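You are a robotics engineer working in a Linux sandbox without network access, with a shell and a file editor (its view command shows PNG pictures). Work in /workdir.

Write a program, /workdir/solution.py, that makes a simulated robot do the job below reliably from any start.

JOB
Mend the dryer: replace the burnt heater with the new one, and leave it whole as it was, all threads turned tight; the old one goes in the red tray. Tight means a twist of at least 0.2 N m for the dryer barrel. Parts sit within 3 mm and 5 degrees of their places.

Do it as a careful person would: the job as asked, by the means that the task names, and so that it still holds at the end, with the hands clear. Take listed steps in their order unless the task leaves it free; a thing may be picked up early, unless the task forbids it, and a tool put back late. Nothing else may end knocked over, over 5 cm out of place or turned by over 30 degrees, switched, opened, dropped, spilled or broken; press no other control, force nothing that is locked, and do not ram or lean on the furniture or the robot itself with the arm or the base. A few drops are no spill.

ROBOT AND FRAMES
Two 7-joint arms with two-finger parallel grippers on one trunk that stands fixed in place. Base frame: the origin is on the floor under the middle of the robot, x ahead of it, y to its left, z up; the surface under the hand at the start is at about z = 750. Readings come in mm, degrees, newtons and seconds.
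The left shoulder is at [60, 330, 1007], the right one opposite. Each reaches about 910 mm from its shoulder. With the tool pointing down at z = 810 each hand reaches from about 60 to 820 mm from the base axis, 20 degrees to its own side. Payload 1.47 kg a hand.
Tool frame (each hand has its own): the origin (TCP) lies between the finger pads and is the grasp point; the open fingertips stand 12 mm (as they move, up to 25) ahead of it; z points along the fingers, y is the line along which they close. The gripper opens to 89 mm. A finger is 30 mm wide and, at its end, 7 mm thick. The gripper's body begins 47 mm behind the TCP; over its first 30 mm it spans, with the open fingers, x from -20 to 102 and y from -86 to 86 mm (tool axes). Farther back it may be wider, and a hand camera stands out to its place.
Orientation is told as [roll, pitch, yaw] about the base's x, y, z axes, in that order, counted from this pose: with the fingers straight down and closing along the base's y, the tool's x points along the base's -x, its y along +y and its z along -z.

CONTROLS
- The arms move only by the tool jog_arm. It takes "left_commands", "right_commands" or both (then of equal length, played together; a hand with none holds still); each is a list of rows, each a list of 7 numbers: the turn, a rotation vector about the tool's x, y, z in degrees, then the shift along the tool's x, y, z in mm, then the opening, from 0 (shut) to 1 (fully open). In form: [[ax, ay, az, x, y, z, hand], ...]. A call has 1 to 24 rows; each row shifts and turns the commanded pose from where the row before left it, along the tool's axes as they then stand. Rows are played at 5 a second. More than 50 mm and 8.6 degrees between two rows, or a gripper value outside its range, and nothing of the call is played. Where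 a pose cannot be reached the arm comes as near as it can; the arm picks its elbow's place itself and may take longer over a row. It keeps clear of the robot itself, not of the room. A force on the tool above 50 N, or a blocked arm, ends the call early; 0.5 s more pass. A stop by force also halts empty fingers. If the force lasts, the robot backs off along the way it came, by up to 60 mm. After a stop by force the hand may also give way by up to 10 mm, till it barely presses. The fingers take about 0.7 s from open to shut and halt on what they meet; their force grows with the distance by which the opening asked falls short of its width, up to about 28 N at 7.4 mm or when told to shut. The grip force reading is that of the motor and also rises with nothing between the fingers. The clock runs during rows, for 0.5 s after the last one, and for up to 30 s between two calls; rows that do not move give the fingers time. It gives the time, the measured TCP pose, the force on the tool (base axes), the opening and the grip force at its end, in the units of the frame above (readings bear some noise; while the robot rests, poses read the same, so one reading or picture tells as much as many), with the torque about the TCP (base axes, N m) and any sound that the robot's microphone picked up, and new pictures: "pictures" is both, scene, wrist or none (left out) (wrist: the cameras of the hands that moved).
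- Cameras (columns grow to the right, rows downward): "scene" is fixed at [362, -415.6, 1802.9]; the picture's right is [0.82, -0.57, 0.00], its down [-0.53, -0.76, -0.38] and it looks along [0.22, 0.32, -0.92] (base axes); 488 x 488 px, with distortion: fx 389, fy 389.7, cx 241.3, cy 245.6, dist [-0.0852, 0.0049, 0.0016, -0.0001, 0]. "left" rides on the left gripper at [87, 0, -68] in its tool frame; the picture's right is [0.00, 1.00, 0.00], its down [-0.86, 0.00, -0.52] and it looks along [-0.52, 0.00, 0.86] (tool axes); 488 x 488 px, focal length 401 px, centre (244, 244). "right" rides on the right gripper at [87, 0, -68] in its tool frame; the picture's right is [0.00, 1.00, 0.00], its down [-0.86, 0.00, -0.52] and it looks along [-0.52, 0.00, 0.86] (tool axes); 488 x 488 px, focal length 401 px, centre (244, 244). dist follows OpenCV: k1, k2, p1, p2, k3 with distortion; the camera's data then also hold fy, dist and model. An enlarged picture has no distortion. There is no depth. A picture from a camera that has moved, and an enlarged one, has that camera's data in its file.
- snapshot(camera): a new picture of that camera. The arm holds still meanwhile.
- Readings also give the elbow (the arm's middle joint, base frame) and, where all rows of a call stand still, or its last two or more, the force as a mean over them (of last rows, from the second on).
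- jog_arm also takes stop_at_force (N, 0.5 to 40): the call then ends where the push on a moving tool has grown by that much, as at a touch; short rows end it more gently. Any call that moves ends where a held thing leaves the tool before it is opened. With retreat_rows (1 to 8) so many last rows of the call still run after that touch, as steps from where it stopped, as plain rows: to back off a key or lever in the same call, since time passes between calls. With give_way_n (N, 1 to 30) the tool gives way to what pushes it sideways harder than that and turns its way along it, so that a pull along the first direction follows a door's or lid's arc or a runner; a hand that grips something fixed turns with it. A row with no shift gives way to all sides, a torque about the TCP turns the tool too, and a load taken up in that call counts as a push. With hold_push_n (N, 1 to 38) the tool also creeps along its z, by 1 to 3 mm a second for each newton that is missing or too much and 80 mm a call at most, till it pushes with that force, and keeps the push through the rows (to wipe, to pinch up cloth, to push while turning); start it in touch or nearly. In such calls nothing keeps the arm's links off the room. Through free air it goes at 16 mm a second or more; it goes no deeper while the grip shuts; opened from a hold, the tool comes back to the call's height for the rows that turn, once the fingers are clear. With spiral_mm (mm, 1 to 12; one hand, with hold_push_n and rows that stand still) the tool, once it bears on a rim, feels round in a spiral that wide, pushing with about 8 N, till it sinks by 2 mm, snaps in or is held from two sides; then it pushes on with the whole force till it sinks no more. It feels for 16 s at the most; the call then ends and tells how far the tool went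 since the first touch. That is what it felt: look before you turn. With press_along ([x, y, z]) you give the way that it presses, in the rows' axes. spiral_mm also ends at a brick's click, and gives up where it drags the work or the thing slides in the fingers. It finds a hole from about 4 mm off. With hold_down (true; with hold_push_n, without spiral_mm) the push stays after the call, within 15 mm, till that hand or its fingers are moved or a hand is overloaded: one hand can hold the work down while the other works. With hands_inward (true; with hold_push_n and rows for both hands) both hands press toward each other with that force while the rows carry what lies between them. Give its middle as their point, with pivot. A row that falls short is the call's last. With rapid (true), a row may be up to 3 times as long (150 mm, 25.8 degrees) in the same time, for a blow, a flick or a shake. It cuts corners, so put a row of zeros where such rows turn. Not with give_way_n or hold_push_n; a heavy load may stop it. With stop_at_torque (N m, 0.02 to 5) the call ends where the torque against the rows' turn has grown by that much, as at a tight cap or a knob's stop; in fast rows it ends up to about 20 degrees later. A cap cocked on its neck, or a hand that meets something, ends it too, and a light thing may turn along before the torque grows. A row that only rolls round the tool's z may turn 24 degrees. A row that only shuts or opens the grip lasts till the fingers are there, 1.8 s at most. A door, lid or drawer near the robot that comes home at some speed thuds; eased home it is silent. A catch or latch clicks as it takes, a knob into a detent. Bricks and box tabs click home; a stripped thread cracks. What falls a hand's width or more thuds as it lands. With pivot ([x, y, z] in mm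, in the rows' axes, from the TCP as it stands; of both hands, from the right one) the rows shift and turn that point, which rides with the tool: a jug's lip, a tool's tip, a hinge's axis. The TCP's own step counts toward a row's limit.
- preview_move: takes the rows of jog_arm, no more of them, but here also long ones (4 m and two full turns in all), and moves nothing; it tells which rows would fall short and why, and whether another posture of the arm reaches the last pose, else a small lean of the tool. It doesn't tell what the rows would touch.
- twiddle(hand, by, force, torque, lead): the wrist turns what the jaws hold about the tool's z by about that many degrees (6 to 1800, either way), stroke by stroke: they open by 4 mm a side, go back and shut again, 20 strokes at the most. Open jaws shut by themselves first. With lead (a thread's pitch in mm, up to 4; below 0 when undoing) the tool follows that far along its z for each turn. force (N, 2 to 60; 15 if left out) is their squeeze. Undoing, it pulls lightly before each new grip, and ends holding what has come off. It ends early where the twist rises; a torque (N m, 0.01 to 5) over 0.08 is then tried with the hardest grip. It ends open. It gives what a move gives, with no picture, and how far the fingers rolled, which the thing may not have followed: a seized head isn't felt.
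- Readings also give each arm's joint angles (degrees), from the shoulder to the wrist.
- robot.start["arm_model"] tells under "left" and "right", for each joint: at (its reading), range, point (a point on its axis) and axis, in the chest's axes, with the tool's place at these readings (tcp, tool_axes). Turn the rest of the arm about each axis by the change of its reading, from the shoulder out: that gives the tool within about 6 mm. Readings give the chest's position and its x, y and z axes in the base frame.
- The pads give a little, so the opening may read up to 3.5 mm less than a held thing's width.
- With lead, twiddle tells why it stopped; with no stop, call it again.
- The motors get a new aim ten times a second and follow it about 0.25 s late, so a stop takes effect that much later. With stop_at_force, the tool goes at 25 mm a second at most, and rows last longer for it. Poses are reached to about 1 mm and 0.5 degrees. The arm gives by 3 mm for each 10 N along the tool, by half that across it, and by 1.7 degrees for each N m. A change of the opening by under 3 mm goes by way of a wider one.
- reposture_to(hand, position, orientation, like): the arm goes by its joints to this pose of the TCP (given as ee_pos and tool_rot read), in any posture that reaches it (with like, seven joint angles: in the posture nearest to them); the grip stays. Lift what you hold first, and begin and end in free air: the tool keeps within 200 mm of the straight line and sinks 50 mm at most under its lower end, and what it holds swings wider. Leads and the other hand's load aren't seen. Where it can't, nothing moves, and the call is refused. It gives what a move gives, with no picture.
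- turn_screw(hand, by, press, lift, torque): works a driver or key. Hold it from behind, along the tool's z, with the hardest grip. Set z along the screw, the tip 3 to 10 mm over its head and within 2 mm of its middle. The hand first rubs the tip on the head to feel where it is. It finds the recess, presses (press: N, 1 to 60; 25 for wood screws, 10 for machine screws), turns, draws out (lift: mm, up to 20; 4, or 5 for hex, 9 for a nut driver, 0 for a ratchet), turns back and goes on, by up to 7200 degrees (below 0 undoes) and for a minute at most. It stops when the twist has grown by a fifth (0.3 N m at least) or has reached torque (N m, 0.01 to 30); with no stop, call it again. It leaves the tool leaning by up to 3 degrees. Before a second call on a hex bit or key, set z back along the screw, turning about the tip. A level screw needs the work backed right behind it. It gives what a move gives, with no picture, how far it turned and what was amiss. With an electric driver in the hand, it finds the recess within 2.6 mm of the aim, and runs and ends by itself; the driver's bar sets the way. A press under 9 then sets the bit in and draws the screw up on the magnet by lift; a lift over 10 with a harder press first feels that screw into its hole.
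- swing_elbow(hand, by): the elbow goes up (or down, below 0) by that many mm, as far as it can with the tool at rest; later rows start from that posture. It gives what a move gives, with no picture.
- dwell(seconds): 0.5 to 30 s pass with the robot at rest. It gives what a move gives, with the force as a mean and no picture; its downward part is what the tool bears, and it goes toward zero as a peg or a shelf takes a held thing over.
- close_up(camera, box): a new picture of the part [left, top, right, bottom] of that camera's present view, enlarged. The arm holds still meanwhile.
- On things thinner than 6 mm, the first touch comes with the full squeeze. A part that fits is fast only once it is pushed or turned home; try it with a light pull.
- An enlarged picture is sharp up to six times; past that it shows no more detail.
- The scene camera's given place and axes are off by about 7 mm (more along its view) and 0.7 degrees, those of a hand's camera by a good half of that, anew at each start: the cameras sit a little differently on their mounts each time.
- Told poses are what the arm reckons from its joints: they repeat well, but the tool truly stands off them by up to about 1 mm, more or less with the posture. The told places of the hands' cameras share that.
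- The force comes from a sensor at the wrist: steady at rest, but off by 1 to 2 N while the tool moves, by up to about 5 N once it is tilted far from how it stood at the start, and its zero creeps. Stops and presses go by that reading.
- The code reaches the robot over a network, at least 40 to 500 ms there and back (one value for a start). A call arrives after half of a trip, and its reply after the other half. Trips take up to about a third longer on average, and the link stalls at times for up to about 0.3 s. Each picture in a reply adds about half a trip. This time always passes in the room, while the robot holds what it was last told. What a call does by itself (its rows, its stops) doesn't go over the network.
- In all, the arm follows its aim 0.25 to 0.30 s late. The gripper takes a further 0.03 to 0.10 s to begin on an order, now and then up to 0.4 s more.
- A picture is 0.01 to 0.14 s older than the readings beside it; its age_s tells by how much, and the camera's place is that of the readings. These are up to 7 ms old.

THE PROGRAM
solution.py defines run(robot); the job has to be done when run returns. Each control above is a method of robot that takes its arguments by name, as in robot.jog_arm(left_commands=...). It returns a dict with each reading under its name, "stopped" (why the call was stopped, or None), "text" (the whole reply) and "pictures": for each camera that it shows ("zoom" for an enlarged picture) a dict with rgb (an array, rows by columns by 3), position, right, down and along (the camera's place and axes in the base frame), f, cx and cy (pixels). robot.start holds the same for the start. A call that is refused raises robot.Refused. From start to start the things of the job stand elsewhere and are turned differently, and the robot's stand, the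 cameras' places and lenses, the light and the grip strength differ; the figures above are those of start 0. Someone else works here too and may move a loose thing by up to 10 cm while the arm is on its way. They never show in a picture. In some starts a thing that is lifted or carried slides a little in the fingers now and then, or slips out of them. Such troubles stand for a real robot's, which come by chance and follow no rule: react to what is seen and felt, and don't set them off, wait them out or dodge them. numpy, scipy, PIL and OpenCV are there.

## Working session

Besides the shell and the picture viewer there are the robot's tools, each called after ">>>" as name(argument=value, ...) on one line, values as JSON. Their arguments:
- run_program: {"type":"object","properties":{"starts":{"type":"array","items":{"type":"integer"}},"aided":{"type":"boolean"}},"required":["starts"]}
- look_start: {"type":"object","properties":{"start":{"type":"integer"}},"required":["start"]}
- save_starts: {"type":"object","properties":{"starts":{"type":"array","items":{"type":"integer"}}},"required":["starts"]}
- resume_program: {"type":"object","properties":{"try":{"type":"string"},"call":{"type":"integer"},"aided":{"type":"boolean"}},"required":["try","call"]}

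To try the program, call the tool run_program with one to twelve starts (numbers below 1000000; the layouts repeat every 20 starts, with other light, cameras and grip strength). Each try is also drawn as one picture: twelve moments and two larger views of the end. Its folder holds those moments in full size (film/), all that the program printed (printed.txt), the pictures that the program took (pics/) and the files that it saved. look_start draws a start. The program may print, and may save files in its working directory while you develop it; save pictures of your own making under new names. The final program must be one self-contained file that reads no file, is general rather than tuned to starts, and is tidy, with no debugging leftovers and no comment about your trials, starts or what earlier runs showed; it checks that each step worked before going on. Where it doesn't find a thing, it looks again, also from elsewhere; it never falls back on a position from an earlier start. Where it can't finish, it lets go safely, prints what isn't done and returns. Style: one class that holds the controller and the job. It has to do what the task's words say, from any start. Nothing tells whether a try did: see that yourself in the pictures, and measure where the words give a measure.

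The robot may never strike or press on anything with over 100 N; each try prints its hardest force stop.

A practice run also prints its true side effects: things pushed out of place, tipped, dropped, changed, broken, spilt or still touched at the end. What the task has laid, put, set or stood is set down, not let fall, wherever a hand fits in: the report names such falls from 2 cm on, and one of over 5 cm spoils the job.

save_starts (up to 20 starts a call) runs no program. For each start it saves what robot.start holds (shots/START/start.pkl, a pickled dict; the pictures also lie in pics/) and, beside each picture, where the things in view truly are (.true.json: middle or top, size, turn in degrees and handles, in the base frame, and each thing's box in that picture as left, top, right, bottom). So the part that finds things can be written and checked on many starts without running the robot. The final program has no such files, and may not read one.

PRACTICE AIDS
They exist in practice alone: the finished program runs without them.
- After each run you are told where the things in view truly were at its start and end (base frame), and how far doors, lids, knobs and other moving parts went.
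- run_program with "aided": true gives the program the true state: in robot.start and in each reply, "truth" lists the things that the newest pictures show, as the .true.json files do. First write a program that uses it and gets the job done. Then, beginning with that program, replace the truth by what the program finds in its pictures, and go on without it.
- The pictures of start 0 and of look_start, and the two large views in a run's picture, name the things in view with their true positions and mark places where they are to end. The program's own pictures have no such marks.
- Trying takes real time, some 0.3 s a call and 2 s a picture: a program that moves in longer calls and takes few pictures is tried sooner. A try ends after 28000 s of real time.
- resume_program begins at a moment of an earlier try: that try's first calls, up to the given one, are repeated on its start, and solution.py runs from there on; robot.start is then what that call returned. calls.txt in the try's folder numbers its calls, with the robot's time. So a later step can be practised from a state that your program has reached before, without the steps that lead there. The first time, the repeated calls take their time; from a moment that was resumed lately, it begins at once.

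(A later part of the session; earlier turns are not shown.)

```bash
cd /workdir/dev; python sm.py 020; awk '/^> fit_new_heater/{f=1} f' ../runs/020_start62/log.txt | cut -c1-220 | sed -n 1,110p
```

```text
020_start61 t558 barr0.84 slee0.86 burn0.68 new 0.75 | 
020_start62 t631 barr0.76 slee0.75 burn0.85 new 0.82 | STOP: stopped in row 7 (left hand): the held thing left the tool; the comma; [fit_new_heater] 'the new heater left the fingers'); [fit_new_heater] 'the new heater is nowhere to be seen')
020_start63 t532 barr0.76 slee0.92 burn0.86 new 0.79 | ledge
020_start64 t499 barr0.81 slee0.78 burn0.84 new 0.76 | 
020_start65 t616 barr0.75 slee0.83 burn0.81 new 0.79 | ledge; ledge; ledge
020_start66 t631 barr0.81 slee0.80 burn0.73 new 0.77 | ledge; ledge
020_start67 t562 barr0.85 slee0.88 burn0.85 new 0.77 | ledge; ledge; ledge; ledge
020_start68 t523 barr0.84 slee0.80 burn0.81 new 0.71 | 
020_start12012 t562 barr0.82 slee0.78 burn0.67 new 0.71 | slide 10 [fit_new_heater]; slide 4 [install barrel]
020_start901801 t277 barr0.87 | FAULT; [take_off barrel] 'the barrel left the fingers'); stand_up; [take_off barrel] 'there is no room for the fingers round the barrel')
020_start906509 t659 barr0.77 slee0.80 burn0.83 new 0.76 | ledge; FAULT; [install barrel] 'the barrel left the fingers')
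020_start907510 t998 barr0.83 slee0.84 burn0.83 new 0.70 | FAULT; [fit_new_heater] 'the new heater left the fingers'); stand_up; [fit_new_heater] 'the new heater found no footing'); put_aside; stand_up; ledge; ledge
> fit_new_heater left call 136
 > install left new heater call 136
  > locate left new heater call 136
   .137 t251 l n11 431.0 180.6 1084.9 | 0.0 -0.2 30.0 F 0.1 0.0 0.2 M 0.01 0.03 0.0 w 88.8 J7 -123  
   ~ rough v29 new heater standing [429.  75.] [403.  93.] [1072.  342.] [432. 104.] [1036.  398.] 0.0s
   ~ find_near v30 new heater <420.1 87.7 747.2 0.0 0.0 25.6> sup 0.75 err [ 2.1  1.7 -2.8] ttilt 0 tyaw 86.0 1.5s
   ~ find_near v31 new heater <420.3 87.7 746.8 0.0 0.0 25.7> sup 0.74 err [ 2.3  1.7 -3.2] ttilt 0 tyaw 86.0 1.5s
   ~ find_near v32 new heater <1047.2 318.8 752.6 0.0 0.0 -22.9> sup 0.12 err [629.2 232.8   2.6] ttilt 0 tyaw 86.0 0.1s
   ~ find_near v33 new heater <420.3 87.7 746.8 0.0 0.0 25.6> sup 0.77 err [ 2.3  1.7 -3.2] ttilt 0 tyaw 86.0 1.6s
   ~ find_near v34 new heater <1011.3 389.8 752.7 0.0 0.0 -30.2> sup 0.07 err [593.3 303.8   2.7] ttilt 0 tyaw 86.0 0.1s
   > inspect left new heater <420.3 87.7 746.8 0.0 0.0 25.6> True call 143
    .144 t260 l n7 419.7 87.3 925.0 | -0.1 0.1 30.1 F -0.1 0.0 0.4 M 0.01 -0.01 0.01 w 88.8 J7 -115  
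    .145 t262 l n5 420.0 88.4 839.8 | -0.1 0.1 30.1 F 0.1 0.0 0.5 M 0.01 0.02 0.0 w 88.8 J7 -118  
    ~ find_near v35 new heater <413.6 70.6 748.6 -3.1 -0.6 29.1> sup 0.22 err [38.3 19.9 -1.4] ttilt 0 tyaw 87.0 1.3s
   > inspect left new heater <420.1 87.7 747.2 0.0 0.0 25.6> True call 146
    .147 t265 l n3 420.9 86.9 839.8 | 0.3 -0.2 30.1 F 0.4 -0.1 0.3 M 0.02 0.07 0.0 w 88.8 J7 -117  
    ~ find_near v36 new heater <413.2 70.9 750.9 -1.6 -2.0 27.6> sup 0.24 err [37.4 19.5  0.9] ttilt 0 tyaw 87.0 1.4s
   > inspect left new heater <420.3 87.7 746.8 0.0 0.0 25.7> True call 148
    .149 t268 l n3 420.3 88.5 839.8 | -0.1 0.1 29.6 F 0.0 0.0 0.4 M 0.0 0.0 0.0 w 88.8 J7 -118  
    ~ find_near v37 new heater <413.4 70.8 748.9 -3.9 -0.3 30.4> sup 0.24 err [38.3 20.4 -1.1] ttilt 0 tyaw 87.0 1.4s
   ~ rough v29 new heater lying [452.  54.] [453.  54.] [379. 101.] [414.  92.] [1052.  327.] [1081.  329.] 3.6s
   .151 t275 l n5 420.1 88.4 925.9 | -0.1 0.1 29.6 F 0.1 -0.1 0.0 M 0.02 0.02 0.0 w 88.8 J7 -116  
   .152 t278 l n9 431.4 180.2 1084.6 | 0.0 -0.2 30.1 F 0.2 0.2 0.0 M -0.03 0.04 0.0 w 88.8 J7 -123  
   ~ find_near v38 new heater <443.6 32.0 774.0 -101.9 0.9 90.1> sup 0.32 err [68.8  3.4 -4.9] ttilt 0 tyaw 87.0 4.2s
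   ~ find_near v39 new heater <439.2 33.3 773.9 -99.0 -1.9 90.8> sup 0.26 err [63.8  5.  -3.9] ttilt 0 tyaw 87.0 4.1s
   ~ find_near v40 new heater <410.4 95.5 773.5 5.0 -95.5 -177.6> sup 0.10 err [11.6 42.3 -2.8] ttilt 0 tyaw 87.0 1.6s
   ~ find_near v41 new heater <450.7 53.3 773.9 -56.7 -78.5 128.9> sup 0.08 err [56.3 15.3 -3. ] ttilt 0 tyaw 87.0 3.8s
   ~ find_near v42 new heater <1067.6 305.8 773.8 -93.0 -30.4 92.5> sup 0.31 err [685.3 276.4  -3.5] ttilt 0 tyaw 87.0 3.5s
   ~ find_near v43 new heater <1062.4 305.0 770.8 -92.8 -17.4 87.9> sup 0.34 err [683.  276.5  -5.1] ttilt 0 tyaw 87.0 2.8s
   .159 t302 l n6 321.1 180.0 1084.5 | 0.0 -0.3 30.0 F 0.3 0.1 0.1 M -0.01 0.05 0.0 w 88.8 J7 -112  
   ~ rough v44 new heater standing [368.  67.] [391.  42.] [295. 338.] [879. 276.] [620.  53.] 0.0s
   ~ find_near v45 new heater <377.3 54.3 747.1 0.0 0.0 27.1> sup 0.79 err [ 2.3  2.3 -2.9] ttilt 0 tyaw 87.0 1.5s
   ~ find_near v46 new heater <377.4 54.2 747.0 0.0 0.0 27.1> sup 0.79 err [ 2.4  2.2 -3. ] ttilt 0 tyaw 87.0 1.7s
   ~ find_near v47 new heater <286.1 317.8 752.6 0.0 0.0 -28.9> sup 0.15 err [-88.9 265.8   2.6] ttilt 0 tyaw 87.0 1.8s
   ~ find_near v48 new heater <870.1 263.6 753.7 0.0 0.0 12.5> sup 0.12 err [495.1 211.6   3.7] ttilt 0 tyaw 87.0 1.6s
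   ~ find_near v49 new heater <622.3 71.4 752.6 0.0 0.0 7.8> sup 0.09 err [247.3  19.4   2.6] ttilt 0 tyaw 87.0 1.5s
   > inspect left new heater <377.3 54.3 747.1 0.0 0.0 27.1> True call 165
    .166 t314 l n8 376.7 54.3 925.0 | 0.0 0.2 30.1 F 0.2 0.1 0.3 M -0.01 0.04 0.0 w 88.8 J7 -108  
    .167 t316 l n5 376.8 54.3 840.5 | 0.0 0.2 30.1 F 0.4 0.2 0.3 M -0.03 0.06 0.0 w 88.8 J7 -110  
    ~ find_near v50 new heater <378.0 54.7 745.5 0.0 0.0 27.0> sup 0.83 err [ 3.   2.7 -4.5] ttilt 0 tyaw 87.0 1.2s
  < locate new heater <378.0 54.7 745.5 0.0 0.0 27.0> sup 0.83
  > calibrate left dryer body <481.1 -35.1 814.0 0.0 0.0 -90.1> call 168
   .169 t319 l n5 376.7 54.3 925.3 | 0.0 0.2 30.1 F 0.2 0.0 0.2 M 0.0 0.04 0.0 w 88.8 J7 -108  
   .170 t322 l n7 480.8 -35.4 937.9 | -0.1 -0.2 30.0 F 0.0 0.0 0.0 M -0.01 0.01 0.01 w 88.8 J7 -111  
   ~ find_standing v51 dryer body <484.1 -32.4 806.6 0.0 0.0 -89.8> sup 0.83  0.6s
   ~ find_standing v51 dryer body <483.5 -32.7 807.9 0.0 0.0 -89.8> sup 0.83  0.6s
   ~ find_standing v51 dryer body <481.7 -33.8 812.4 0.0 0.0 -89.7> sup 0.70  0.6s
   ~ find_standing v51 dryer body <477.2 -36.0 823.3 0.0 0.0 -89.8> sup 0.29  0.5s
   .172 t326 l n5 483.2 -32.7 867.6 | 0.0 -0.1 30.0 F 0.2 0.2 0.1 M -0.02 0.03 0.0 w 88.8 J7 -113  
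   ~ find_standing v52 dryer body <484.3 -32.3 808.0 0.0 0.0 -89.8> sup 0.86  0.5s
   ~ find_standing v52 dryer body <483.8 -32.6 808.8 0.0 0.0 -89.8> sup 0.84  0.5s
   ~ find_standing v52 dryer body <482.1 -33.5 811.5 0.0 0.0 -89.7> sup 0.75  0.5s
   ~ find_standing v52 dryer body <471.2 -38.2 825.5 0.0 0.0 -80.1> sup 0.34  0.5s
   .174 t330 l n5 483.0 -32.9 867.3 | 0.2 -0.1 135.1 F -0.1 0.1 0.1 M -0.02 -0.02 0.0 w 88.8 J7 -14  
   .175 t332 l n3 484.2 -33.2 868.6 | 0.1 -0.1 134.7 F 0.3 0.1 0.2 M -0.02 0.04 0.0 w 88.8 J7 -14  
   ~ find_standing v53 dryer body <476.6 -32.0 807.6 0.0 0.0 -89.7> sup 0.87  0.5s
   ~ find_standing v53 dryer body <477.1 -32.5 808.6 0.0 0.0 -89.8> sup 0.87  0.5s
   ~ find_standing v53 dryer body <478.7 -34.0 811.5 0.0 0.0 -89.7> sup 0.73  0.5s
   ~ find_standing v53 dryer body <486.3 -39.4 824.8 0.0 0.0 -89.1> sup 0.38  0.5s
   .177 t336 l n5 483.3 -33.2 869.1 | 0.2 0.0 -120.1 F 0.2 0.0 0.0 M -0.02 0.05 0.0 w 88.8 J7 84  
   .178 t337 l n3 483.8 -32.0 868.1 | 0.2 0.0 -120.4 F 0.4 0.1 0.5 M -0.02 0.06 0.0 w 88.8 J7 84  
   ~ find_standing v54 dryer body <478.5 -39.2 807.5 0.0 0.0 -89.7> sup 0.95  0.6s
   ~ find_standing v54 dryer body <478.8 -38.8 808.2 0.0 0.0 -89.7> sup 0.93  0.6s
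   ~ find_standing v54 dryer body <479.4 -37.6 809.9 0.0 0.0 -89.7> sup 0.92  0.5s
   ~ find_standing v54 dryer body <484.4 -27.1 825.4 0.0 0.0 -90.5> sup 0.41  0.5s
  < calibrate <-0.6 -1.9 -6.6 -0.5 0.1 0.1> [480.5 -34.9]
  > locate left new heater call 179
   > inspect left new heater <378.0 54.7 745.5 0.0 0.0 27.0> True call 179
    .180 t341 l n4 484.7 -32.6 924.1 | -0.3 0.3 -119.9 F 0.1 0.3 0.2 M -0.05 0.02 0.0 w 88.8 J7 86  
    .181 t347 l n24 390.4 45.0 924.4 | -0.3 0.1 53.2 F 0.2 0.0 0.3 M 0.0 0.02 0.01 w 88.8 J7 -84  
    .182 t349 l n5 378.0 55.5 924.8 | -0.2 0.1 29.7 F 0.2 0.0 0.2 M 0.0 0.02 0.0 w 88.8 J7 -106  
    .183 t350 l n5 378.6 54.9 837.9 | 0.1 0.1 30.2 F 0.3 0.1 0.2 M -0.02 0.05 0.01 w 88.8 J7 -111  
    ~ find_near v55 new heater <375.1 52.4 750.3 0.0 0.0 27.0> sup 0.83 err [0.1 0.4 0.3] ttilt 0 tyaw 87.0 1.3s
  < locate new heater <375.1 52.4 750.3 0.0 0.0 27.0> sup 0.83
  > pick left new heater <375.1 52.4 750.3 0.0 0.0 27.0> sup 0.83 call 184
   > close_on left new heater <375.1 52.4 750.3 0.0 0.0 27.0> sup 0.83 [6] call 184
    .185 t354 l n5 378.1 54.3 925.1 | 0.1 0.1 30.2 F 0.1 -0.1 0.2 M 0.02 0.01 0.01 w 88.8 J7 -106  
    .186 t356 l n6 375.0 52.6 924.8 | 0.1 0.0 56.8 F 0.2 -0.2 0.2 M 0.03 0.03 0.0 w 88.8 J7 -79  
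    .187 t358 l n6 375.2 52.8 829.3 | -0.3 -0.2 57.4 F 0.3 0.0 0.3 M 0.0 0.06 0.01 w 88.8 J7 -83  
    .188 t359 l n2 375.1 52.8 829.2 | -0.3 -0.2 57.3 F 0.0 0.0 0.3 M 0.0 0.0 0.01 w 61.9 J7 -83  
    .189 t362 l n10 375.3 52.7 790.3 | 0.2 0.0 56.8 F 0.4 0.2 0.0 M -0.04 0.07 0.0 w 61.9 J7 -88  
    .190 t364 l n3 375.6 52.1 787.2 | 0.2 0.0 56.9 F 0.1 -0.2 0.2 M 0.02 0.01 0.0 w 61.9 J7 -89  
    .191 t365 l n3 374.8 52.0 787.4 | -0.5 0.3 57.4 F 0.2 0.4 0.2 M -0.06 0.03 0.0 w 61.9 J7 -88  
    .192 t366 l n3 374.8 52.9 787.2 | 0.2 0.0 56.9 F 0.3 0.0 0.1 M -0.01 0.05 0.01 w 61.9 J7 -89  
    ~ find_held v56 new heater <375.0 51.8 750.7 0.3 -0.2 27.0> sup 0.82 err [-0.1 -0.3  0.7] ttilt 0 tyaw 87.0 1.0s
    .194 t370 l n3 375.1 52.6 788.3 | 0.1 0.0 56.8 F -0.5 0.8 3.5 M 0.0 0.05 0.0 w 37.6 J7 -89  
   .195 t371 l n5 374.9 53.2 816.8 | 0.1 0.0 56.9 F 0.3 0.0 -0.3 M 0.0 0.05 0.0 w 37.6 J7 -85  
   > check_grasp left call 195
    ~ find_held v57 new heater <374.4 52.6 778.6 0.1 0.0 27.8> sup 0.87 err [-0.5 -0.5  0.6] ttilt 0 tyaw 88.0 0.9s
   < grasp <-0.7 0.3 -38.0 0.1 -0.0 -29.1>
  > fit_on left 814.00 1.80 call 196
   > carry_over left [6] 14.00 call 196
    .197 t375 l n7 374.9 51.9 940.1 | 0.1 -0.3 56.8 F 0.2 0.3 0.3 M -0.06 0.03 0.01 w 0.0 J7 -78 STOP stopped in row 7 (left hand): the held thing left the tool; the commanded pose is now the  ['heard: thud, thud']
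    > note_fallen left call 198
    .199 t378 l n2 375.0 51.8 940.2 | 0.0 -0.3 56.8 F 0.3 0.4 0.3 M -0.06 0.05 0.0 w 88.8 J7 -78  
   ! carry_over LookupError('the new heater left the fingers')
  ! fit_on LookupError('the new heater left the fingers')
 ! install LookupError('the new heater left the fingers')
! fit_new_heater LookupError('the new heater left the fingers')
.200 t380 l n7 374.9 52.1 1085.1 | 0.0 -0.3 56.8 F 0.3 0.1 0.5 M -0.01 0.05 0.01 w 88.8 J7 -77  
.201 t383 l swing 399.3 420.3 1085.1 | -0.1 -0.1 30.1 J 36.6 -33.6 -37.4 120.5 -19.7 87.3 -144.9 
> fit_new_heater left call 201
 > install left new heater call 201
  > locate left new heater call 201
   .202 t387 l n16 284.3 16.2 1084.9 | 0.0 -0.1 30.1 F 0.2 0.2 0.4 M -0.02 0.03 0.0 w 88.8 J7 -96  
   ~ find_near v59 new heater <456.6 -15.0 813.9 0.0 0.0 -14.8> sup 0.18 err [143.6 371.  816.9] ttilt 95 tyaw -161.0 0.3s
   ~ find_near v59 new heater <457.5 -26.3 819.4 0.0 0.0 -2.1> sup 0.19 err [144.5 359.7 822.4] ttilt 95 tyaw -161.0 0.3s
   ~ find_near v59 new heater <455.4 -33.3 825.4 0.0 0.0 -0.4> sup 0.25 err [142.4 352.7 828.4] ttilt 95 tyaw -161.0 0.3s
   ~ find_near v59 new heater <457.2 -36.8 831.7 0.0 0.0 15.6> sup 0.27 err [144.2 349.2 834.7] ttilt 95 tyaw -161.0 0.2s
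   ~ rough v58 new heater standing [841. 134.] [287. 336.] [943.  81.] [953. 162.] [712.  95.] 0.0s
```

```bash
cd /workdir/dev; python - <<'E'
import glob,re
for d in sorted(glob.glob('/workdir/runs/0[12]*_start*')):
    try: L=open(d+'/log.txt').read().split('\n')
    except: continue
    last=None; jogs=[]; 
    for l in L:
        s=l.strip()
        if s.startswith('> close_on'): last=None; part=s[17:32]; jogs=[]
        if s.startswith('.') and ' n' in s: 
            w=s.split(); jogs.append(f'{w[1]} {w[3]} ({w[4]},{w[5]},{w[6]})')
        m=re.match(r'< grasp <(\S+) (\S+) (\S+) (\S+) (\S+)',s)
        if m:
            z=float(m[3])
            nom={'barr':-76,'heat':-32,'burn':-37,'new ':-37}.get(part.strip()[:4],None)
            ref=last if last is not None else nom
            if ref is not None and abs(z-ref)>2.5: print(d[14:],part,'first' if last is None else '','slide %.0f'%(ref-z),'swing',m[4],m[5],jogs[-4:])
            last=z; jogs=jogs[-1:]
E
```

```text
016_start37 heat shield <58 first slide -5 swing 0.1 -0.6 ['t169 n3 (580.3,-35.2,845.6)', 't172 n3 (580.3,-35.2,845.6)', 't175 n7 (579.9,-34.7,854.0)', 't178 n9 (580.5,-35.0,920.5)']
016_start37 burnt heater <5  slide 4 swing 0.2 3.3 ['t226 n7 (580.1,-33.9,894.6)', 't229 n4 (580.1,-34.9,939.6)', 't234 n20 (652.5,-294.9,938.4)', 't236 n6 (653.3,-295.1,831.0)']
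016_start37 burnt heater <5  slide -3 swing 0.7 0.5 ['t236 n6 (653.3,-295.1,831.0)', 't239 n6 (656.2,-292.5,809.2)', 't242 n10 (658.0,-292.3,794.3)']
016_start37 heat shield <49 first slide -4 swing 0.1 -0.1 ['t402 n17 (496.1,-435.6,780.7)', 't403 n3 (496.7,-435.4,778.8)', 't406 n3 (496.7,-435.4,778.9)', 't408 n5 (496.0,-436.6,808.4)']
016_start37 heat shield <49  slide 3 swing 0.4 3.8 ['t438 n3 (581.0,-35.0,857.5)', 't440 n3 (581.0,-34.7,860.8)', 't442 n3 (581.2,-34.8,859.5)', 't445 n10 (581.9,-34.5,845.7)']
016_start37 barrel <580.1 -  slide 3 swing -0.1 -0.0 ['t1023 n12 (580.6,-34.6,988.4)', 't1026 n4 (580.2,-34.4,1023.5)', 't1028 n5 (580.1,-35.0,1026.9)']
016_start39 heat shield <52 first slide -3 swing -0.3 1.0 ['t147 n3 (528.9,64.2,846.0)', 't149 n7 (528.8,63.9,853.5)', 't150 n2 (529.0,64.7,853.9)', 't153 n9 (529.4,64.5,920.8)']
017_start1 heat shield <47 first slide -3 swing 0.2 0.7 ['t170 n3 (478.2,-86.4,845.4)', 't173 n3 (478.2,-86.3,845.4)', 't175 n7 (478.3,-86.2,853.5)', 't179 n9 (478.1,-85.8,920.4)']
017_start1 heat shield <39 first slide -3 swing -0.4 0.3 ['t431 n16 (393.4,-486.5,780.9)', 't433 n3 (393.7,-486.3,778.8)', 't436 n3 (393.8,-486.4,778.8)', 't438 n5 (393.7,-485.8,807.0)']
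017_start27 heat shield <52 first slide -3 swing 0.3 0.4 ['t162 n3 (529.7,-34.9,845.2)', 't166 n3 (529.6,-34.9,845.2)', 't168 n7 (529.6,-34.9,853.5)', 't171 n9 (529.4,-35.1,920.8)']
017_start40 heat shield <48 first slide -3 swing 0.0 0.0 ['t151 n3 (480.9,13.7,845.7)', 't153 n7 (480.5,13.5,853.4)', 't154 n2 (480.7,13.7,854.1)', 't157 n9 (481.1,14.3,920.3)']
017_start40 heat shield <39 first slide -4 swing 0.1 0.1 ['t356 n16 (396.4,-385.0,781.7)', 't358 n3 (396.4,-385.2,778.1)', 't360 n3 (396.4,-385.2,778.1)', 't362 n5 (395.6,-385.6,807.2)']
017_start42 heat shield <48 first slide 9 swing 0.1 0.0 ['t170 n2 (480.3,-36.1,854.2)', 't172 n4 (480.5,-36.0,853.7)', 't175 n4 (480.3,-36.2,854.1)', 't178 n9 (479.9,-35.9,921.0)']
017_start42 burnt heater <4 first slide 28 swing 0.3 -0.1 ['t221 n3 (479.6,-36.1,852.1)', 't222 n3 (479.8,-36.0,850.9)', 't225 n3 (480.2,-35.8,851.4)', 't227 n7 (479.7,-35.2,894.1)']
017_start42 ew heater <417.  slide 6 swing 1.1 0.5 ['t338 n5 (417.0,85.5,817.0)', 't341 n7 (416.8,85.1,940.0)', 't344 n6 (478.7,-35.4,940.8)', 't345 n4 (478.3,-35.7,905.3)']
017_start42 heat shield <39 first slide -4 swing -0.3 0.2 ['t403 n17 (395.7,-435.6,781.3)', 't405 n3 (395.3,-435.0,778.5)', 't408 n3 (395.2,-435.0,778.5)', 't410 n5 (395.5,-434.6,807.3)']
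017_start43 heat shield <58 first slide -4 swing 0.2 -0.5 ['t142 n3 (580.1,-34.4,845.4)', 't145 n3 (580.1,-34.4,845.3)', 't147 n7 (579.5,-34.7,854.1)', 't149 n9 (580.1,-34.7,920.6)']
017_start43 heat shield <58  slide 7 swing 0.1 -2.4 ['t149 n9 (580.1,-34.7,920.6)', 't151 n4 (579.7,-34.6,956.1)', 't155 n13 (494.0,-434.9,955.9)', 't156 n6 (493.0,-433.8,842.2)']
017_start43 heat shield <49 first slide 10 swing -0.2 0.3 ['t338 n3 (494.3,-434.6,778.4)', 't340 n3 (494.7,-435.9,778.8)', 't342 n3 (494.7,-435.9,778.9)', 't344 n5 (494.8,-435.8,808.1)']
017_start44 heat shield <43 first slide -3 swing 0.0 0.4 ['t150 n3 (430.0,-35.4,845.8)', 't153 n3 (430.0,-35.5,845.9)', 't156 n7 (430.4,-35.2,853.6)', 't158 n9 (430.2,-35.4,920.9)']
017_start44 heat shield <34 first slide -4 swing -0.3 0.0 ['t362 n16 (345.0,-421.6,780.8)', 't364 n3 (345.1,-421.6,777.8)', 't366 n3 (345.0,-421.6,777.8)', 't368 n5 (345.2,-421.3,807.0)']
017_start45 heat shield <54 first slide -4 swing -0.5 -0.4 ['t423 n16 (545.5,-384.4,781.2)', 't424 n3 (544.4,-384.9,777.9)', 't428 n3 (544.6,-385.2,778.0)', 't430 n5 (544.6,-385.4,807.8)']
017_start46 heat shield <47 first slide -3 swing -0.4 0.6 ['t157 n3 (478.5,66.2,846.4)', 't161 n3 (478.5,66.1,846.4)', 't163 n7 (478.3,66.0,853.9)', 't166 n9 (478.2,66.2,922.4)']
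017_start46 heat shield <41 first slide -3 swing 0.0 0.4 ['t402 n17 (409.6,-320.0,781.1)', 't404 n3 (410.3,-319.9,779.0)', 't407 n3 (410.3,-319.9,779.1)', 't409 n5 (410.3,-319.2,808.8)']
017_start48 heat shield <48 first slide -3 swing -0.1 0.9 ['t144 n3 (480.6,-84.6,845.7)', 't147 n3 (480.7,-84.6,845.8)', 't149 n7 (480.3,-84.1,853.2)', 't152 n9 (480.4,-84.5,920.5)']
017_start50 heat shield <47 first slide -3 swing -0.1 0.3 ['t142 n3 (478.5,-36.1,846.1)', 't145 n3 (478.3,-36.1,846.0)', 't147 n7 (478.2,-36.1,854.1)', 't149 n9 (478.4,-36.3,920.4)']
017_start50 heat shield <39 first slide -3 swing -0.5 0.3 ['t346 n3 (396.3,-435.6,778.2)', 't348 n3 (395.5,-435.6,778.2)', 't350 n3 (395.6,-435.5,779.2)', 't352 n5 (395.1,-435.5,807.7)']
017_start56 heat shield <62 first slide -4 swing -0.2 0.5 ['t160 n3 (629.0,-33.5,845.3)', 't163 n3 (629.0,-33.5,845.3)', 't165 n7 (628.6,-33.6,853.8)', 't168 n9 (628.5,-33.2,919.7)']
017_start56 heat shield <54 first slide -3 swing 0.0 0.1 ['t384 n3 (545.1,-434.1,779.3)', 't385 n3 (544.1,-433.5,778.5)', 't389 n3 (544.1,-433.5,778.6)', 't390 n5 (544.0,-433.7,808.3)']
017_start57 heat shield <58 first slide -3 swing -0.1 0.7 ['t149 n3 (580.9,-36.5,845.4)', 't152 n3 (580.9,-36.6,845.4)', 't154 n7 (581.4,-36.6,853.5)', 't156 n9 (581.1,-36.6,920.8)']
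018_start902702 barrel <480.1 - first slide 34 swing -0.7 -0.4 ['t120 n9 (480.5,-34.8,886.2)', 't122 n1 (480.8,-35.0,886.2)', 't124 n5 (480.2,-35.0,889.7)', 't129 n12 (480.7,-34.9,987.4)']
018_start903504 burnt heater <4  slide 3 swing 0.8 0.1 ['t270 n6 (469.4,-168.9,826.8)', 't273 n6 (468.9,-169.1,940.3)', 't278 n20 (501.5,-285.0,940.6)', 't280 n6 (500.8,-286.6,831.5)']
018_start904506 burnt heater <4  slide 8 swing 0.0 0.6 ['t239 n7 (478.5,65.8,895.0)', 't242 n4 (478.1,65.6,939.7)', 't245 n9 (551.3,-198.8,941.2)', 't247 n6 (551.7,-197.7,829.3)']
018_start906509 barrel <472.3 - first slide -53 swing 0.1 -70.1 ['t554 n14 (521.1,-328.5,781.3)', 't555 n3 (520.7,-327.4,778.8)', 't558 n3 (520.6,-327.4,778.9)', 't560 n7 (520.9,-327.8,824.2)']
018_start910512 barrel <360.8 - first slide 12 swing 0.9 0.6 ['t498 n17 (360.6,-119.8,828.4)', 't499 n3 (361.0,-119.9,825.8)', 't502 n3 (361.0,-119.9,826.1)', 't504 n6 (360.9,-119.6,855.8)']
018_start910512 barrel <360.8 -  slide 5 swing 0.2 1.8 ['t504 n6 (360.9,-119.6,855.8)', 't507 n8 (360.4,-119.7,1024.2)', 't510 n11 (431.6,114.9,1038.5)']
020_start12012 ew heater <534.  slide 10 swing 0.4 -0.8 ['t316 n6 (534.2,475.9,818.8)', 't319 n7 (533.7,474.2,940.1)', 't322 n12 (430.2,117.3,938.9)', 't324 n4 (430.7,117.3,905.3)']
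020_start12012 barrel <375.6 -  slide 4 swing 0.2 0.4 ['t432 n5 (375.5,-165.4,855.2)', 't435 n8 (375.9,-165.1,1023.9)', 't438 n12 (431.4,115.3,1025.1)']
```

View /workdir/runs/020_start62/film.png

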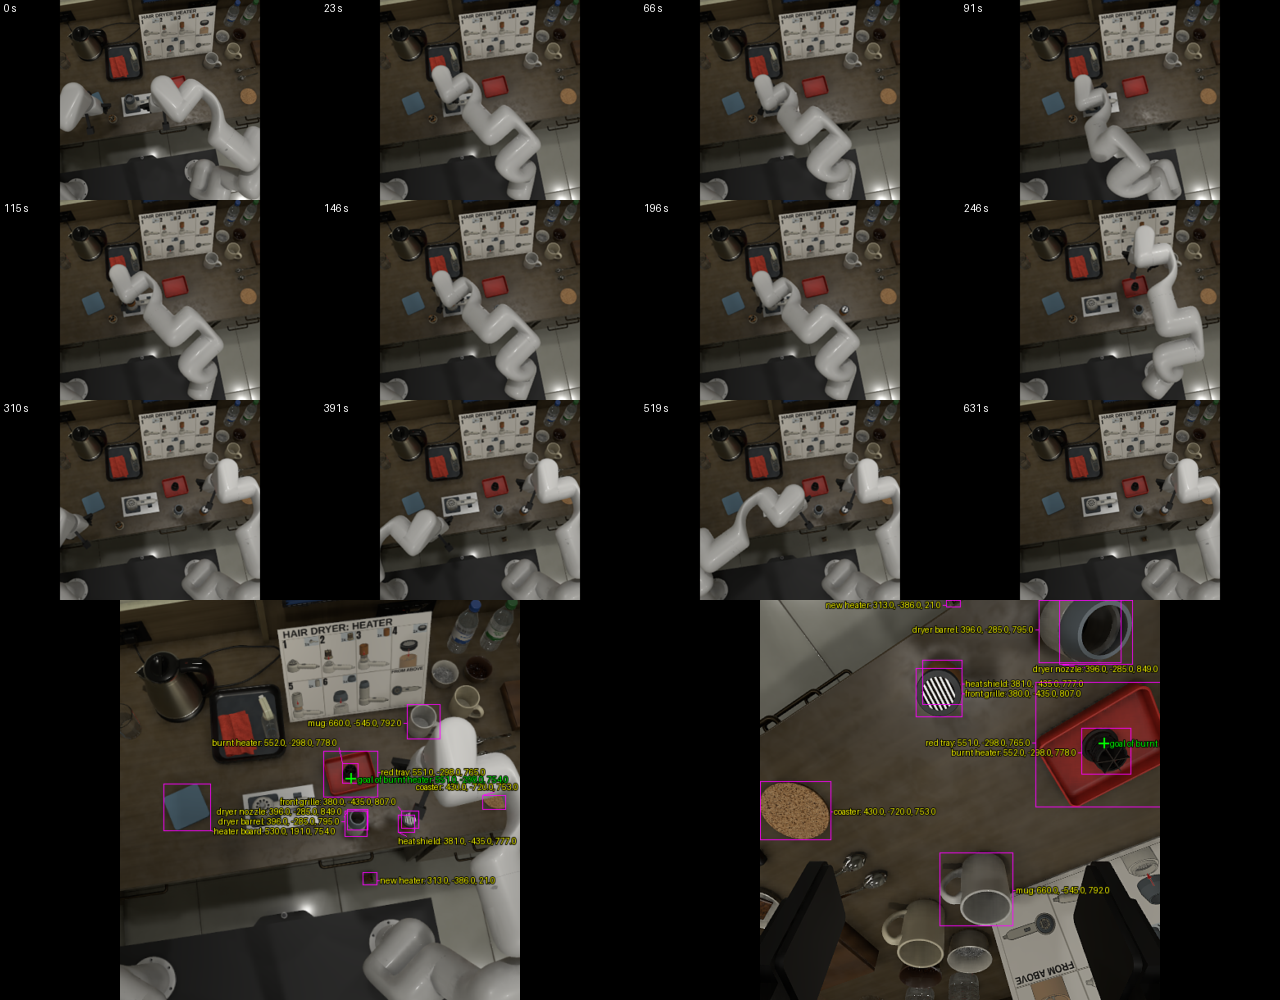

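```bash
cd /workdir/dev; awk '/^> install right barrel/{f=1} f' ../runs/020_start12012/log.txt | awk '/> fit_on/{f=1} f' | cut -c1-200 | head -120
```

```text
 > fit_on right 810.00 2.60 call 241
  > carry_over right [72] 71.88 call 241
   .242 t435 r n8 375.9 -165.1 1023.9 | 0.0 -0.1 -29.7 F -0.7 -0.8 -0.6 M 0.12 -0.11 0.01 w 57.0 J7 -117  
   .243 t438 r n12 431.4 115.3 1025.1 | -0.1 -0.4 -30.7 F -0.8 -0.6 -0.7 M 0.08 -0.12 0.01 w 56.3 J7 -100  
   > check_grasp right call 243
    ~ find_held v59 barrel <430.3 115.8 945.1 0.1 -0.0 -90.9> sup 0.90 err [-0.7 -0.3 -0.9] ttilt 0 tyaw -87.0 0.8s
   < grasp <-1.6 -0.1 -80.0 0.2 0.4 -60.1>
  < carry_over <430.3 115.1 810.0 0.0 0.0 -90.7>
  .245 t442 r n13 431.7 115.0 974.5 | -0.2 -0.4 -30.8 F -0.9 -0.4 -0.5 M 0.06 -0.14 0.01 w 56.3 J7 -100  
  .246 t444 r n3 431.1 114.7 971.1 | -0.6 -0.6 -30.3 F -1.0 -0.8 -0.7 M 0.11 -0.16 0.0 w 56.3 J7 -101  
  > check_grasp right call 246
   ~ find_held v60 barrel <429.9 114.5 890.6 -0.4 0.1 -90.5> sup 0.88 err [-0.  -0.2 -0.4] ttilt 1 tyaw -86.0 0.8s
  < grasp <-1.6 -0.1 -80.2 0.2 0.5 -60.2>
  .248 t446 r n3 430.9 115.2 966.1 | -0.1 -0.4 -30.8 F -0.8 -0.6 -0.9 M 0.08 -0.13 0.01 w 56.3 J7 -100  
  .250 t453 r n24 431.4 115.3 918.3 | -0.2 -0.4 -30.3 F -0.9 -0.6 -0.8 M 0.09 -0.14 0.01 w 56.3 J7 -101  
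  .251 t456 r n17 430.9 114.9 889.8 | -0.2 -0.3 -30.3 F -0.8 -0.6 -4.4 M 0.13 -0.12 0.01 w 56.3 J7 -101 STOP stopped in row 16 (right hand): the force on the tool changed by as much as was asked; the 
  > check_grasp right call 252
   ~ find_held v61 barrel <430.3 115.4 811.8 0.0 0.1 -90.5> sup 0.85 err [ 0.4 -0.7 -0.2] ttilt 0 tyaw -86.0 0.8s
  < grasp <-1.6 -0.1 -80.2 0.2 0.5 -60.2>
 > tighten right call 253
  .255 t461 r n3 431.3 115.2 890.7 | -0.2 -0.4 -30.3 F -1.3 -0.7 -0.5 M 0.08 -0.16 0.01 w 56.3 J7 -101  
  .256 t464 r n9 431.5 115.0 889.8 | 0.3 -0.2 113.6 F -3.4 -1.1 -3.8 M 0.13 0.15 0.04 w 56.3 J7 102  
  .258 t467 r n3 432.1 114.9 891.1 | -0.2 0.0 113.5 F -1.1 -0.8 -0.2 M 0.12 -0.17 0.0 w 74.9 J7 102  
  .259 t470 r n10 432.1 115.2 892.0 | 0.1 -0.1 -29.3 F -0.5 -0.6 0.0 M 0.08 -0.08 0.01 w 74.9 J7 -102  
  .260 t471 r n3 429.4 114.9 883.9 | 0.1 -0.1 -30.3 F -1.0 -0.7 0.0 M 0.1 -0.15 0.0 w 74.9 J7 -101  
  .261 t473 r n3 429.6 115.1 884.2 | 0.0 -0.1 -30.3 F -0.8 -0.3 0.0 M 0.08 -0.15 0.01 w 57.0 J7 -101  
  .262 t474 r n3 429.7 115.2 884.1 | 0.0 -0.1 -30.3 F -0.8 -0.4 2.3 M 0.02 -0.1 0.0 w 57.0 J7 -101  
  .263 t476 r n9 430.4 114.4 883.2 | -0.1 0.2 113.5 F 0.8 -1.9 0.4 M 0.09 -0.3 0.0 w 57.0 J7 102  
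  .265 t479 r n3 429.7 115.0 882.8 | -0.1 0.3 113.6 F -1.0 -0.9 0.1 M 0.13 -0.16 0.0 w 75.2 J7 102  
  .266 t482 r n10 429.4 115.4 882.6 | -0.1 -0.2 -29.9 F -1.0 -1.0 0.0 M 0.16 -0.14 0.02 w 75.2 J7 -100  
  .267 t483 r n3 430.3 114.7 884.2 | -0.1 -0.1 -30.2 F -0.9 -0.7 -0.2 M 0.1 -0.14 0.0 w 75.5 J7 -100  
  .268 t485 r n3 430.3 114.7 884.3 | -0.2 -0.1 -30.2 F -1.1 -1.0 2.2 M 0.05 -0.09 0.01 w 56.3 J7 -100  
  .269 t486 r n3 430.3 114.7 884.3 | -0.2 -0.1 -30.1 F -1.5 -1.6 3.9 M 0.04 -0.09 0.02 w 56.3 J7 -100  
  .270 t489 r n9 430.3 114.9 883.2 | -0.1 -0.2 113.7 F -1.4 -0.7 2.4 M 0.04 -0.15 0.04 w 56.3 J7 102  
  .272 t491 r n3 430.4 114.4 882.4 | -0.1 -0.1 113.6 F -0.9 -0.7 0.0 M 0.11 -0.13 0.0 w 74.2 J7 102  
  .273 t494 r n10 431.4 114.9 882.4 | 0.0 0.1 -29.7 F -0.7 -1.0 -0.2 M 0.13 -0.14 -0.01 w 74.2 J7 -101  
  .274 t496 r n3 430.0 114.9 882.3 | 0.0 0.0 -29.8 F -0.9 -0.8 -0.2 M 0.11 -0.14 0.0 w 74.2 J7 -101  
  .275 t498 r n3 430.0 115.0 882.5 | 0.1 0.0 -29.8 F -0.4 -0.7 0.1 M 0.12 -0.12 0.02 w 57.0 J7 -101  
  .276 t499 r n3 430.0 115.1 882.5 | 0.1 0.0 -29.8 F -0.7 -1.0 2.3 M 0.08 -0.09 0.01 w 57.0 J7 -101  
  .277 t502 r n9 429.8 114.2 881.3 | -0.3 -0.1 114.0 F 0.1 -0.2 0.0 M 0.12 -0.19 0.0 w 57.0 J7 102  
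  .279 t505 r n3 429.9 114.3 881.3 | -0.2 -0.1 114.1 F -1.0 -0.8 -0.2 M 0.12 -0.16 0.01 w 75.2 J7 102  
  .280 t507 r n9 429.3 115.0 881.4 | 0.2 -0.2 -29.7 F -0.9 -0.7 -0.1 M 0.1 -0.13 0.01 w 75.2 J7 -101  
  .281 t508 r n3 430.5 114.9 881.5 | -0.1 0.3 -30.5 F -0.6 -0.7 -0.3 M 0.1 -0.11 0.0 w 75.2 J7 -101  
  .282 t511 r n3 430.4 114.7 881.6 | 0.0 0.3 -30.5 F -0.8 -0.7 -0.2 M 0.09 -0.11 0.0 w 56.3 J7 -101  
  .283 t512 r n3 430.4 114.7 881.6 | 0.0 0.3 -30.5 F -1.0 -1.3 2.3 M 0.1 -0.08 0.0 w 56.3 J7 -101  
  .284 t514 r n7 430.3 115.1 880.7 | 0.1 -0.1 163.9 F -1.6 -1.3 2.7 M -0.05 -0.27 0.04 w 56.3 J7 56  
  .285 t517 r n13 430.3 115.2 880.3 | 0.1 0.0 113.3 F -1.5 -0.6 2.5 M 0.06 -0.19 0.04 w 56.3 J7 103  
  .287 t520 r n3 430.8 114.7 879.7 | 0.1 0.1 113.7 F -0.8 -0.7 -0.1 M 0.1 -0.13 0.0 w 74.9 J7 102  
  .288 t523 r n10 430.3 115.0 880.0 | -0.4 0.2 -30.2 F -0.6 -0.9 -0.5 M 0.14 -0.09 0.0 w 74.9 J7 -100  
  .289 t524 r n3 430.3 115.0 880.0 | 0.3 0.0 -30.2 F -0.6 -0.9 0.0 M 0.13 -0.1 0.0 w 74.9 J7 -100  
  .290 t526 r n3 430.3 114.8 880.2 | 0.3 0.0 -30.2 F -0.7 -1.0 0.0 M 0.13 -0.1 0.0 w 56.3 J7 -100  
  .291 t527 r n3 430.3 114.9 880.2 | 0.3 0.0 -30.2 F -0.9 -1.3 2.3 M 0.11 -0.07 0.0 w 56.3 J7 -100  
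  .292 t531 r n24 430.1 114.6 879.8 | 0.3 0.0 -89.3 F -0.7 -0.7 1.0 M 0.12 -0.12 -0.17 w 56.3 J7 -44 STOP stopped in row 16 (right hand): the torque grew by the amount asked; the commanded pose is 
  .294 t533 r n1 430.1 114.5 879.8 | 0.3 0.0 -91.4 F -0.5 -0.9 -0.1 M 0.09 -0.1 0.21 w 56.3 J7 -42  
  .296 t535 r n1 430.1 114.5 879.8 | 0.3 0.0 -94.4 F -0.4 -1.3 -0.1 M 0.13 -0.12 0.25 w 56.3 J7 -39  
  .298 t538 r n1 430.2 114.5 879.8 | 0.3 0.0 -97.1 F -0.1 -0.9 -0.1 M 0.07 -0.1 0.28 w 56.3 J7 -37  
  .300 t540 r n1 430.4 114.3 880.0 | 0.3 0.0 -100.1 F 0.0 -1.2 0.0 M 0.11 -0.1 0.3 w 56.3 J7 -34  
  .302 t542 r n1 430.6 114.3 880.0 | 0.3 0.0 -103.1 F -0.2 -1.2 0.1 M 0.13 -0.11 0.37 w 56.3 J7 -31  
  .304 t544 r n1 430.6 114.3 880.0 | 0.3 0.1 -106.2 F 0.0 -1.0 -0.3 M 0.15 -0.09 0.35 w 56.3 J7 -28  
  .306 t546 r n1 430.6 114.3 880.0 | 0.3 0.0 -108.7 F 0.1 -1.0 -0.2 M 0.1 -0.12 0.53 w 56.3 J7 -26  
  .308 t548 r n3 430.5 114.4 879.9 | 0.3 0.0 -109.7 F -0.8 -1.0 -0.1 M 0.15 -0.11 0.0 w 74.9 J7 -25  
  .309 t551 r n7 430.4 114.2 964.9 | 0.3 0.0 -109.7 F -0.6 -1.1 0.0 M 0.16 -0.1 0.0 w 74.9 J7 -23  
 > locate right barrel call 309
  > inspect right barrel <430.9 114.4 803.8 -0.0 -0.0 -169.6> False call 309
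   .310 t552 r n3 430.4 114.4 970.8 | 0.3 0.0 -109.7 F -0.7 -1.0 -0.1 M 0.14 -0.11 0.01 w 74.9 J7 -23  
   .311 t555 r n12 430.5 114.6 970.6 | 0.2 0.0 -30.0 F -0.9 -0.9 -0.2 M 0.13 -0.13 0.0 w 74.9 J7 -101  
   .312 t556 r n3 430.5 114.5 964.9 | 0.2 0.0 -30.0 F -0.7 -0.9 -0.1 M 0.14 -0.11 0.01 w 74.9 J7 -101  
   ~ find_near v62 barrel <430.9 114.8 804.0 0.0 0.0 -169.6> sup 0.76 err [-0.1 -0.2 -0. ] ttilt 0 tyaw -165.0 0.1s
 < locate barrel <430.9 114.8 804.0 0.0 0.0 -169.6> sup 0.76
> withdraw call 313
 .314 t558 l swing 399.6 420.0 1084.9 | 0.0 0.0 30.0 J 36.3 -33.3 -37.1 120.5 -19.4 87.3 -145.1 
 .315 t560 r n7 430.6 114.9 1085.0 | 0.1 0.1 -30.0 F -0.8 -0.7 -0.2 M 0.1 -0.12 0.0 w 74.9 J7 -100  
 .316 t562 r swing 400.4 -419.3 1086.2 | -0.1 -0.1 -29.8 J 36.4 -33.1 -37.1 120.2 -19.4 87.4 -145.3 
cpu 47.405780058
```

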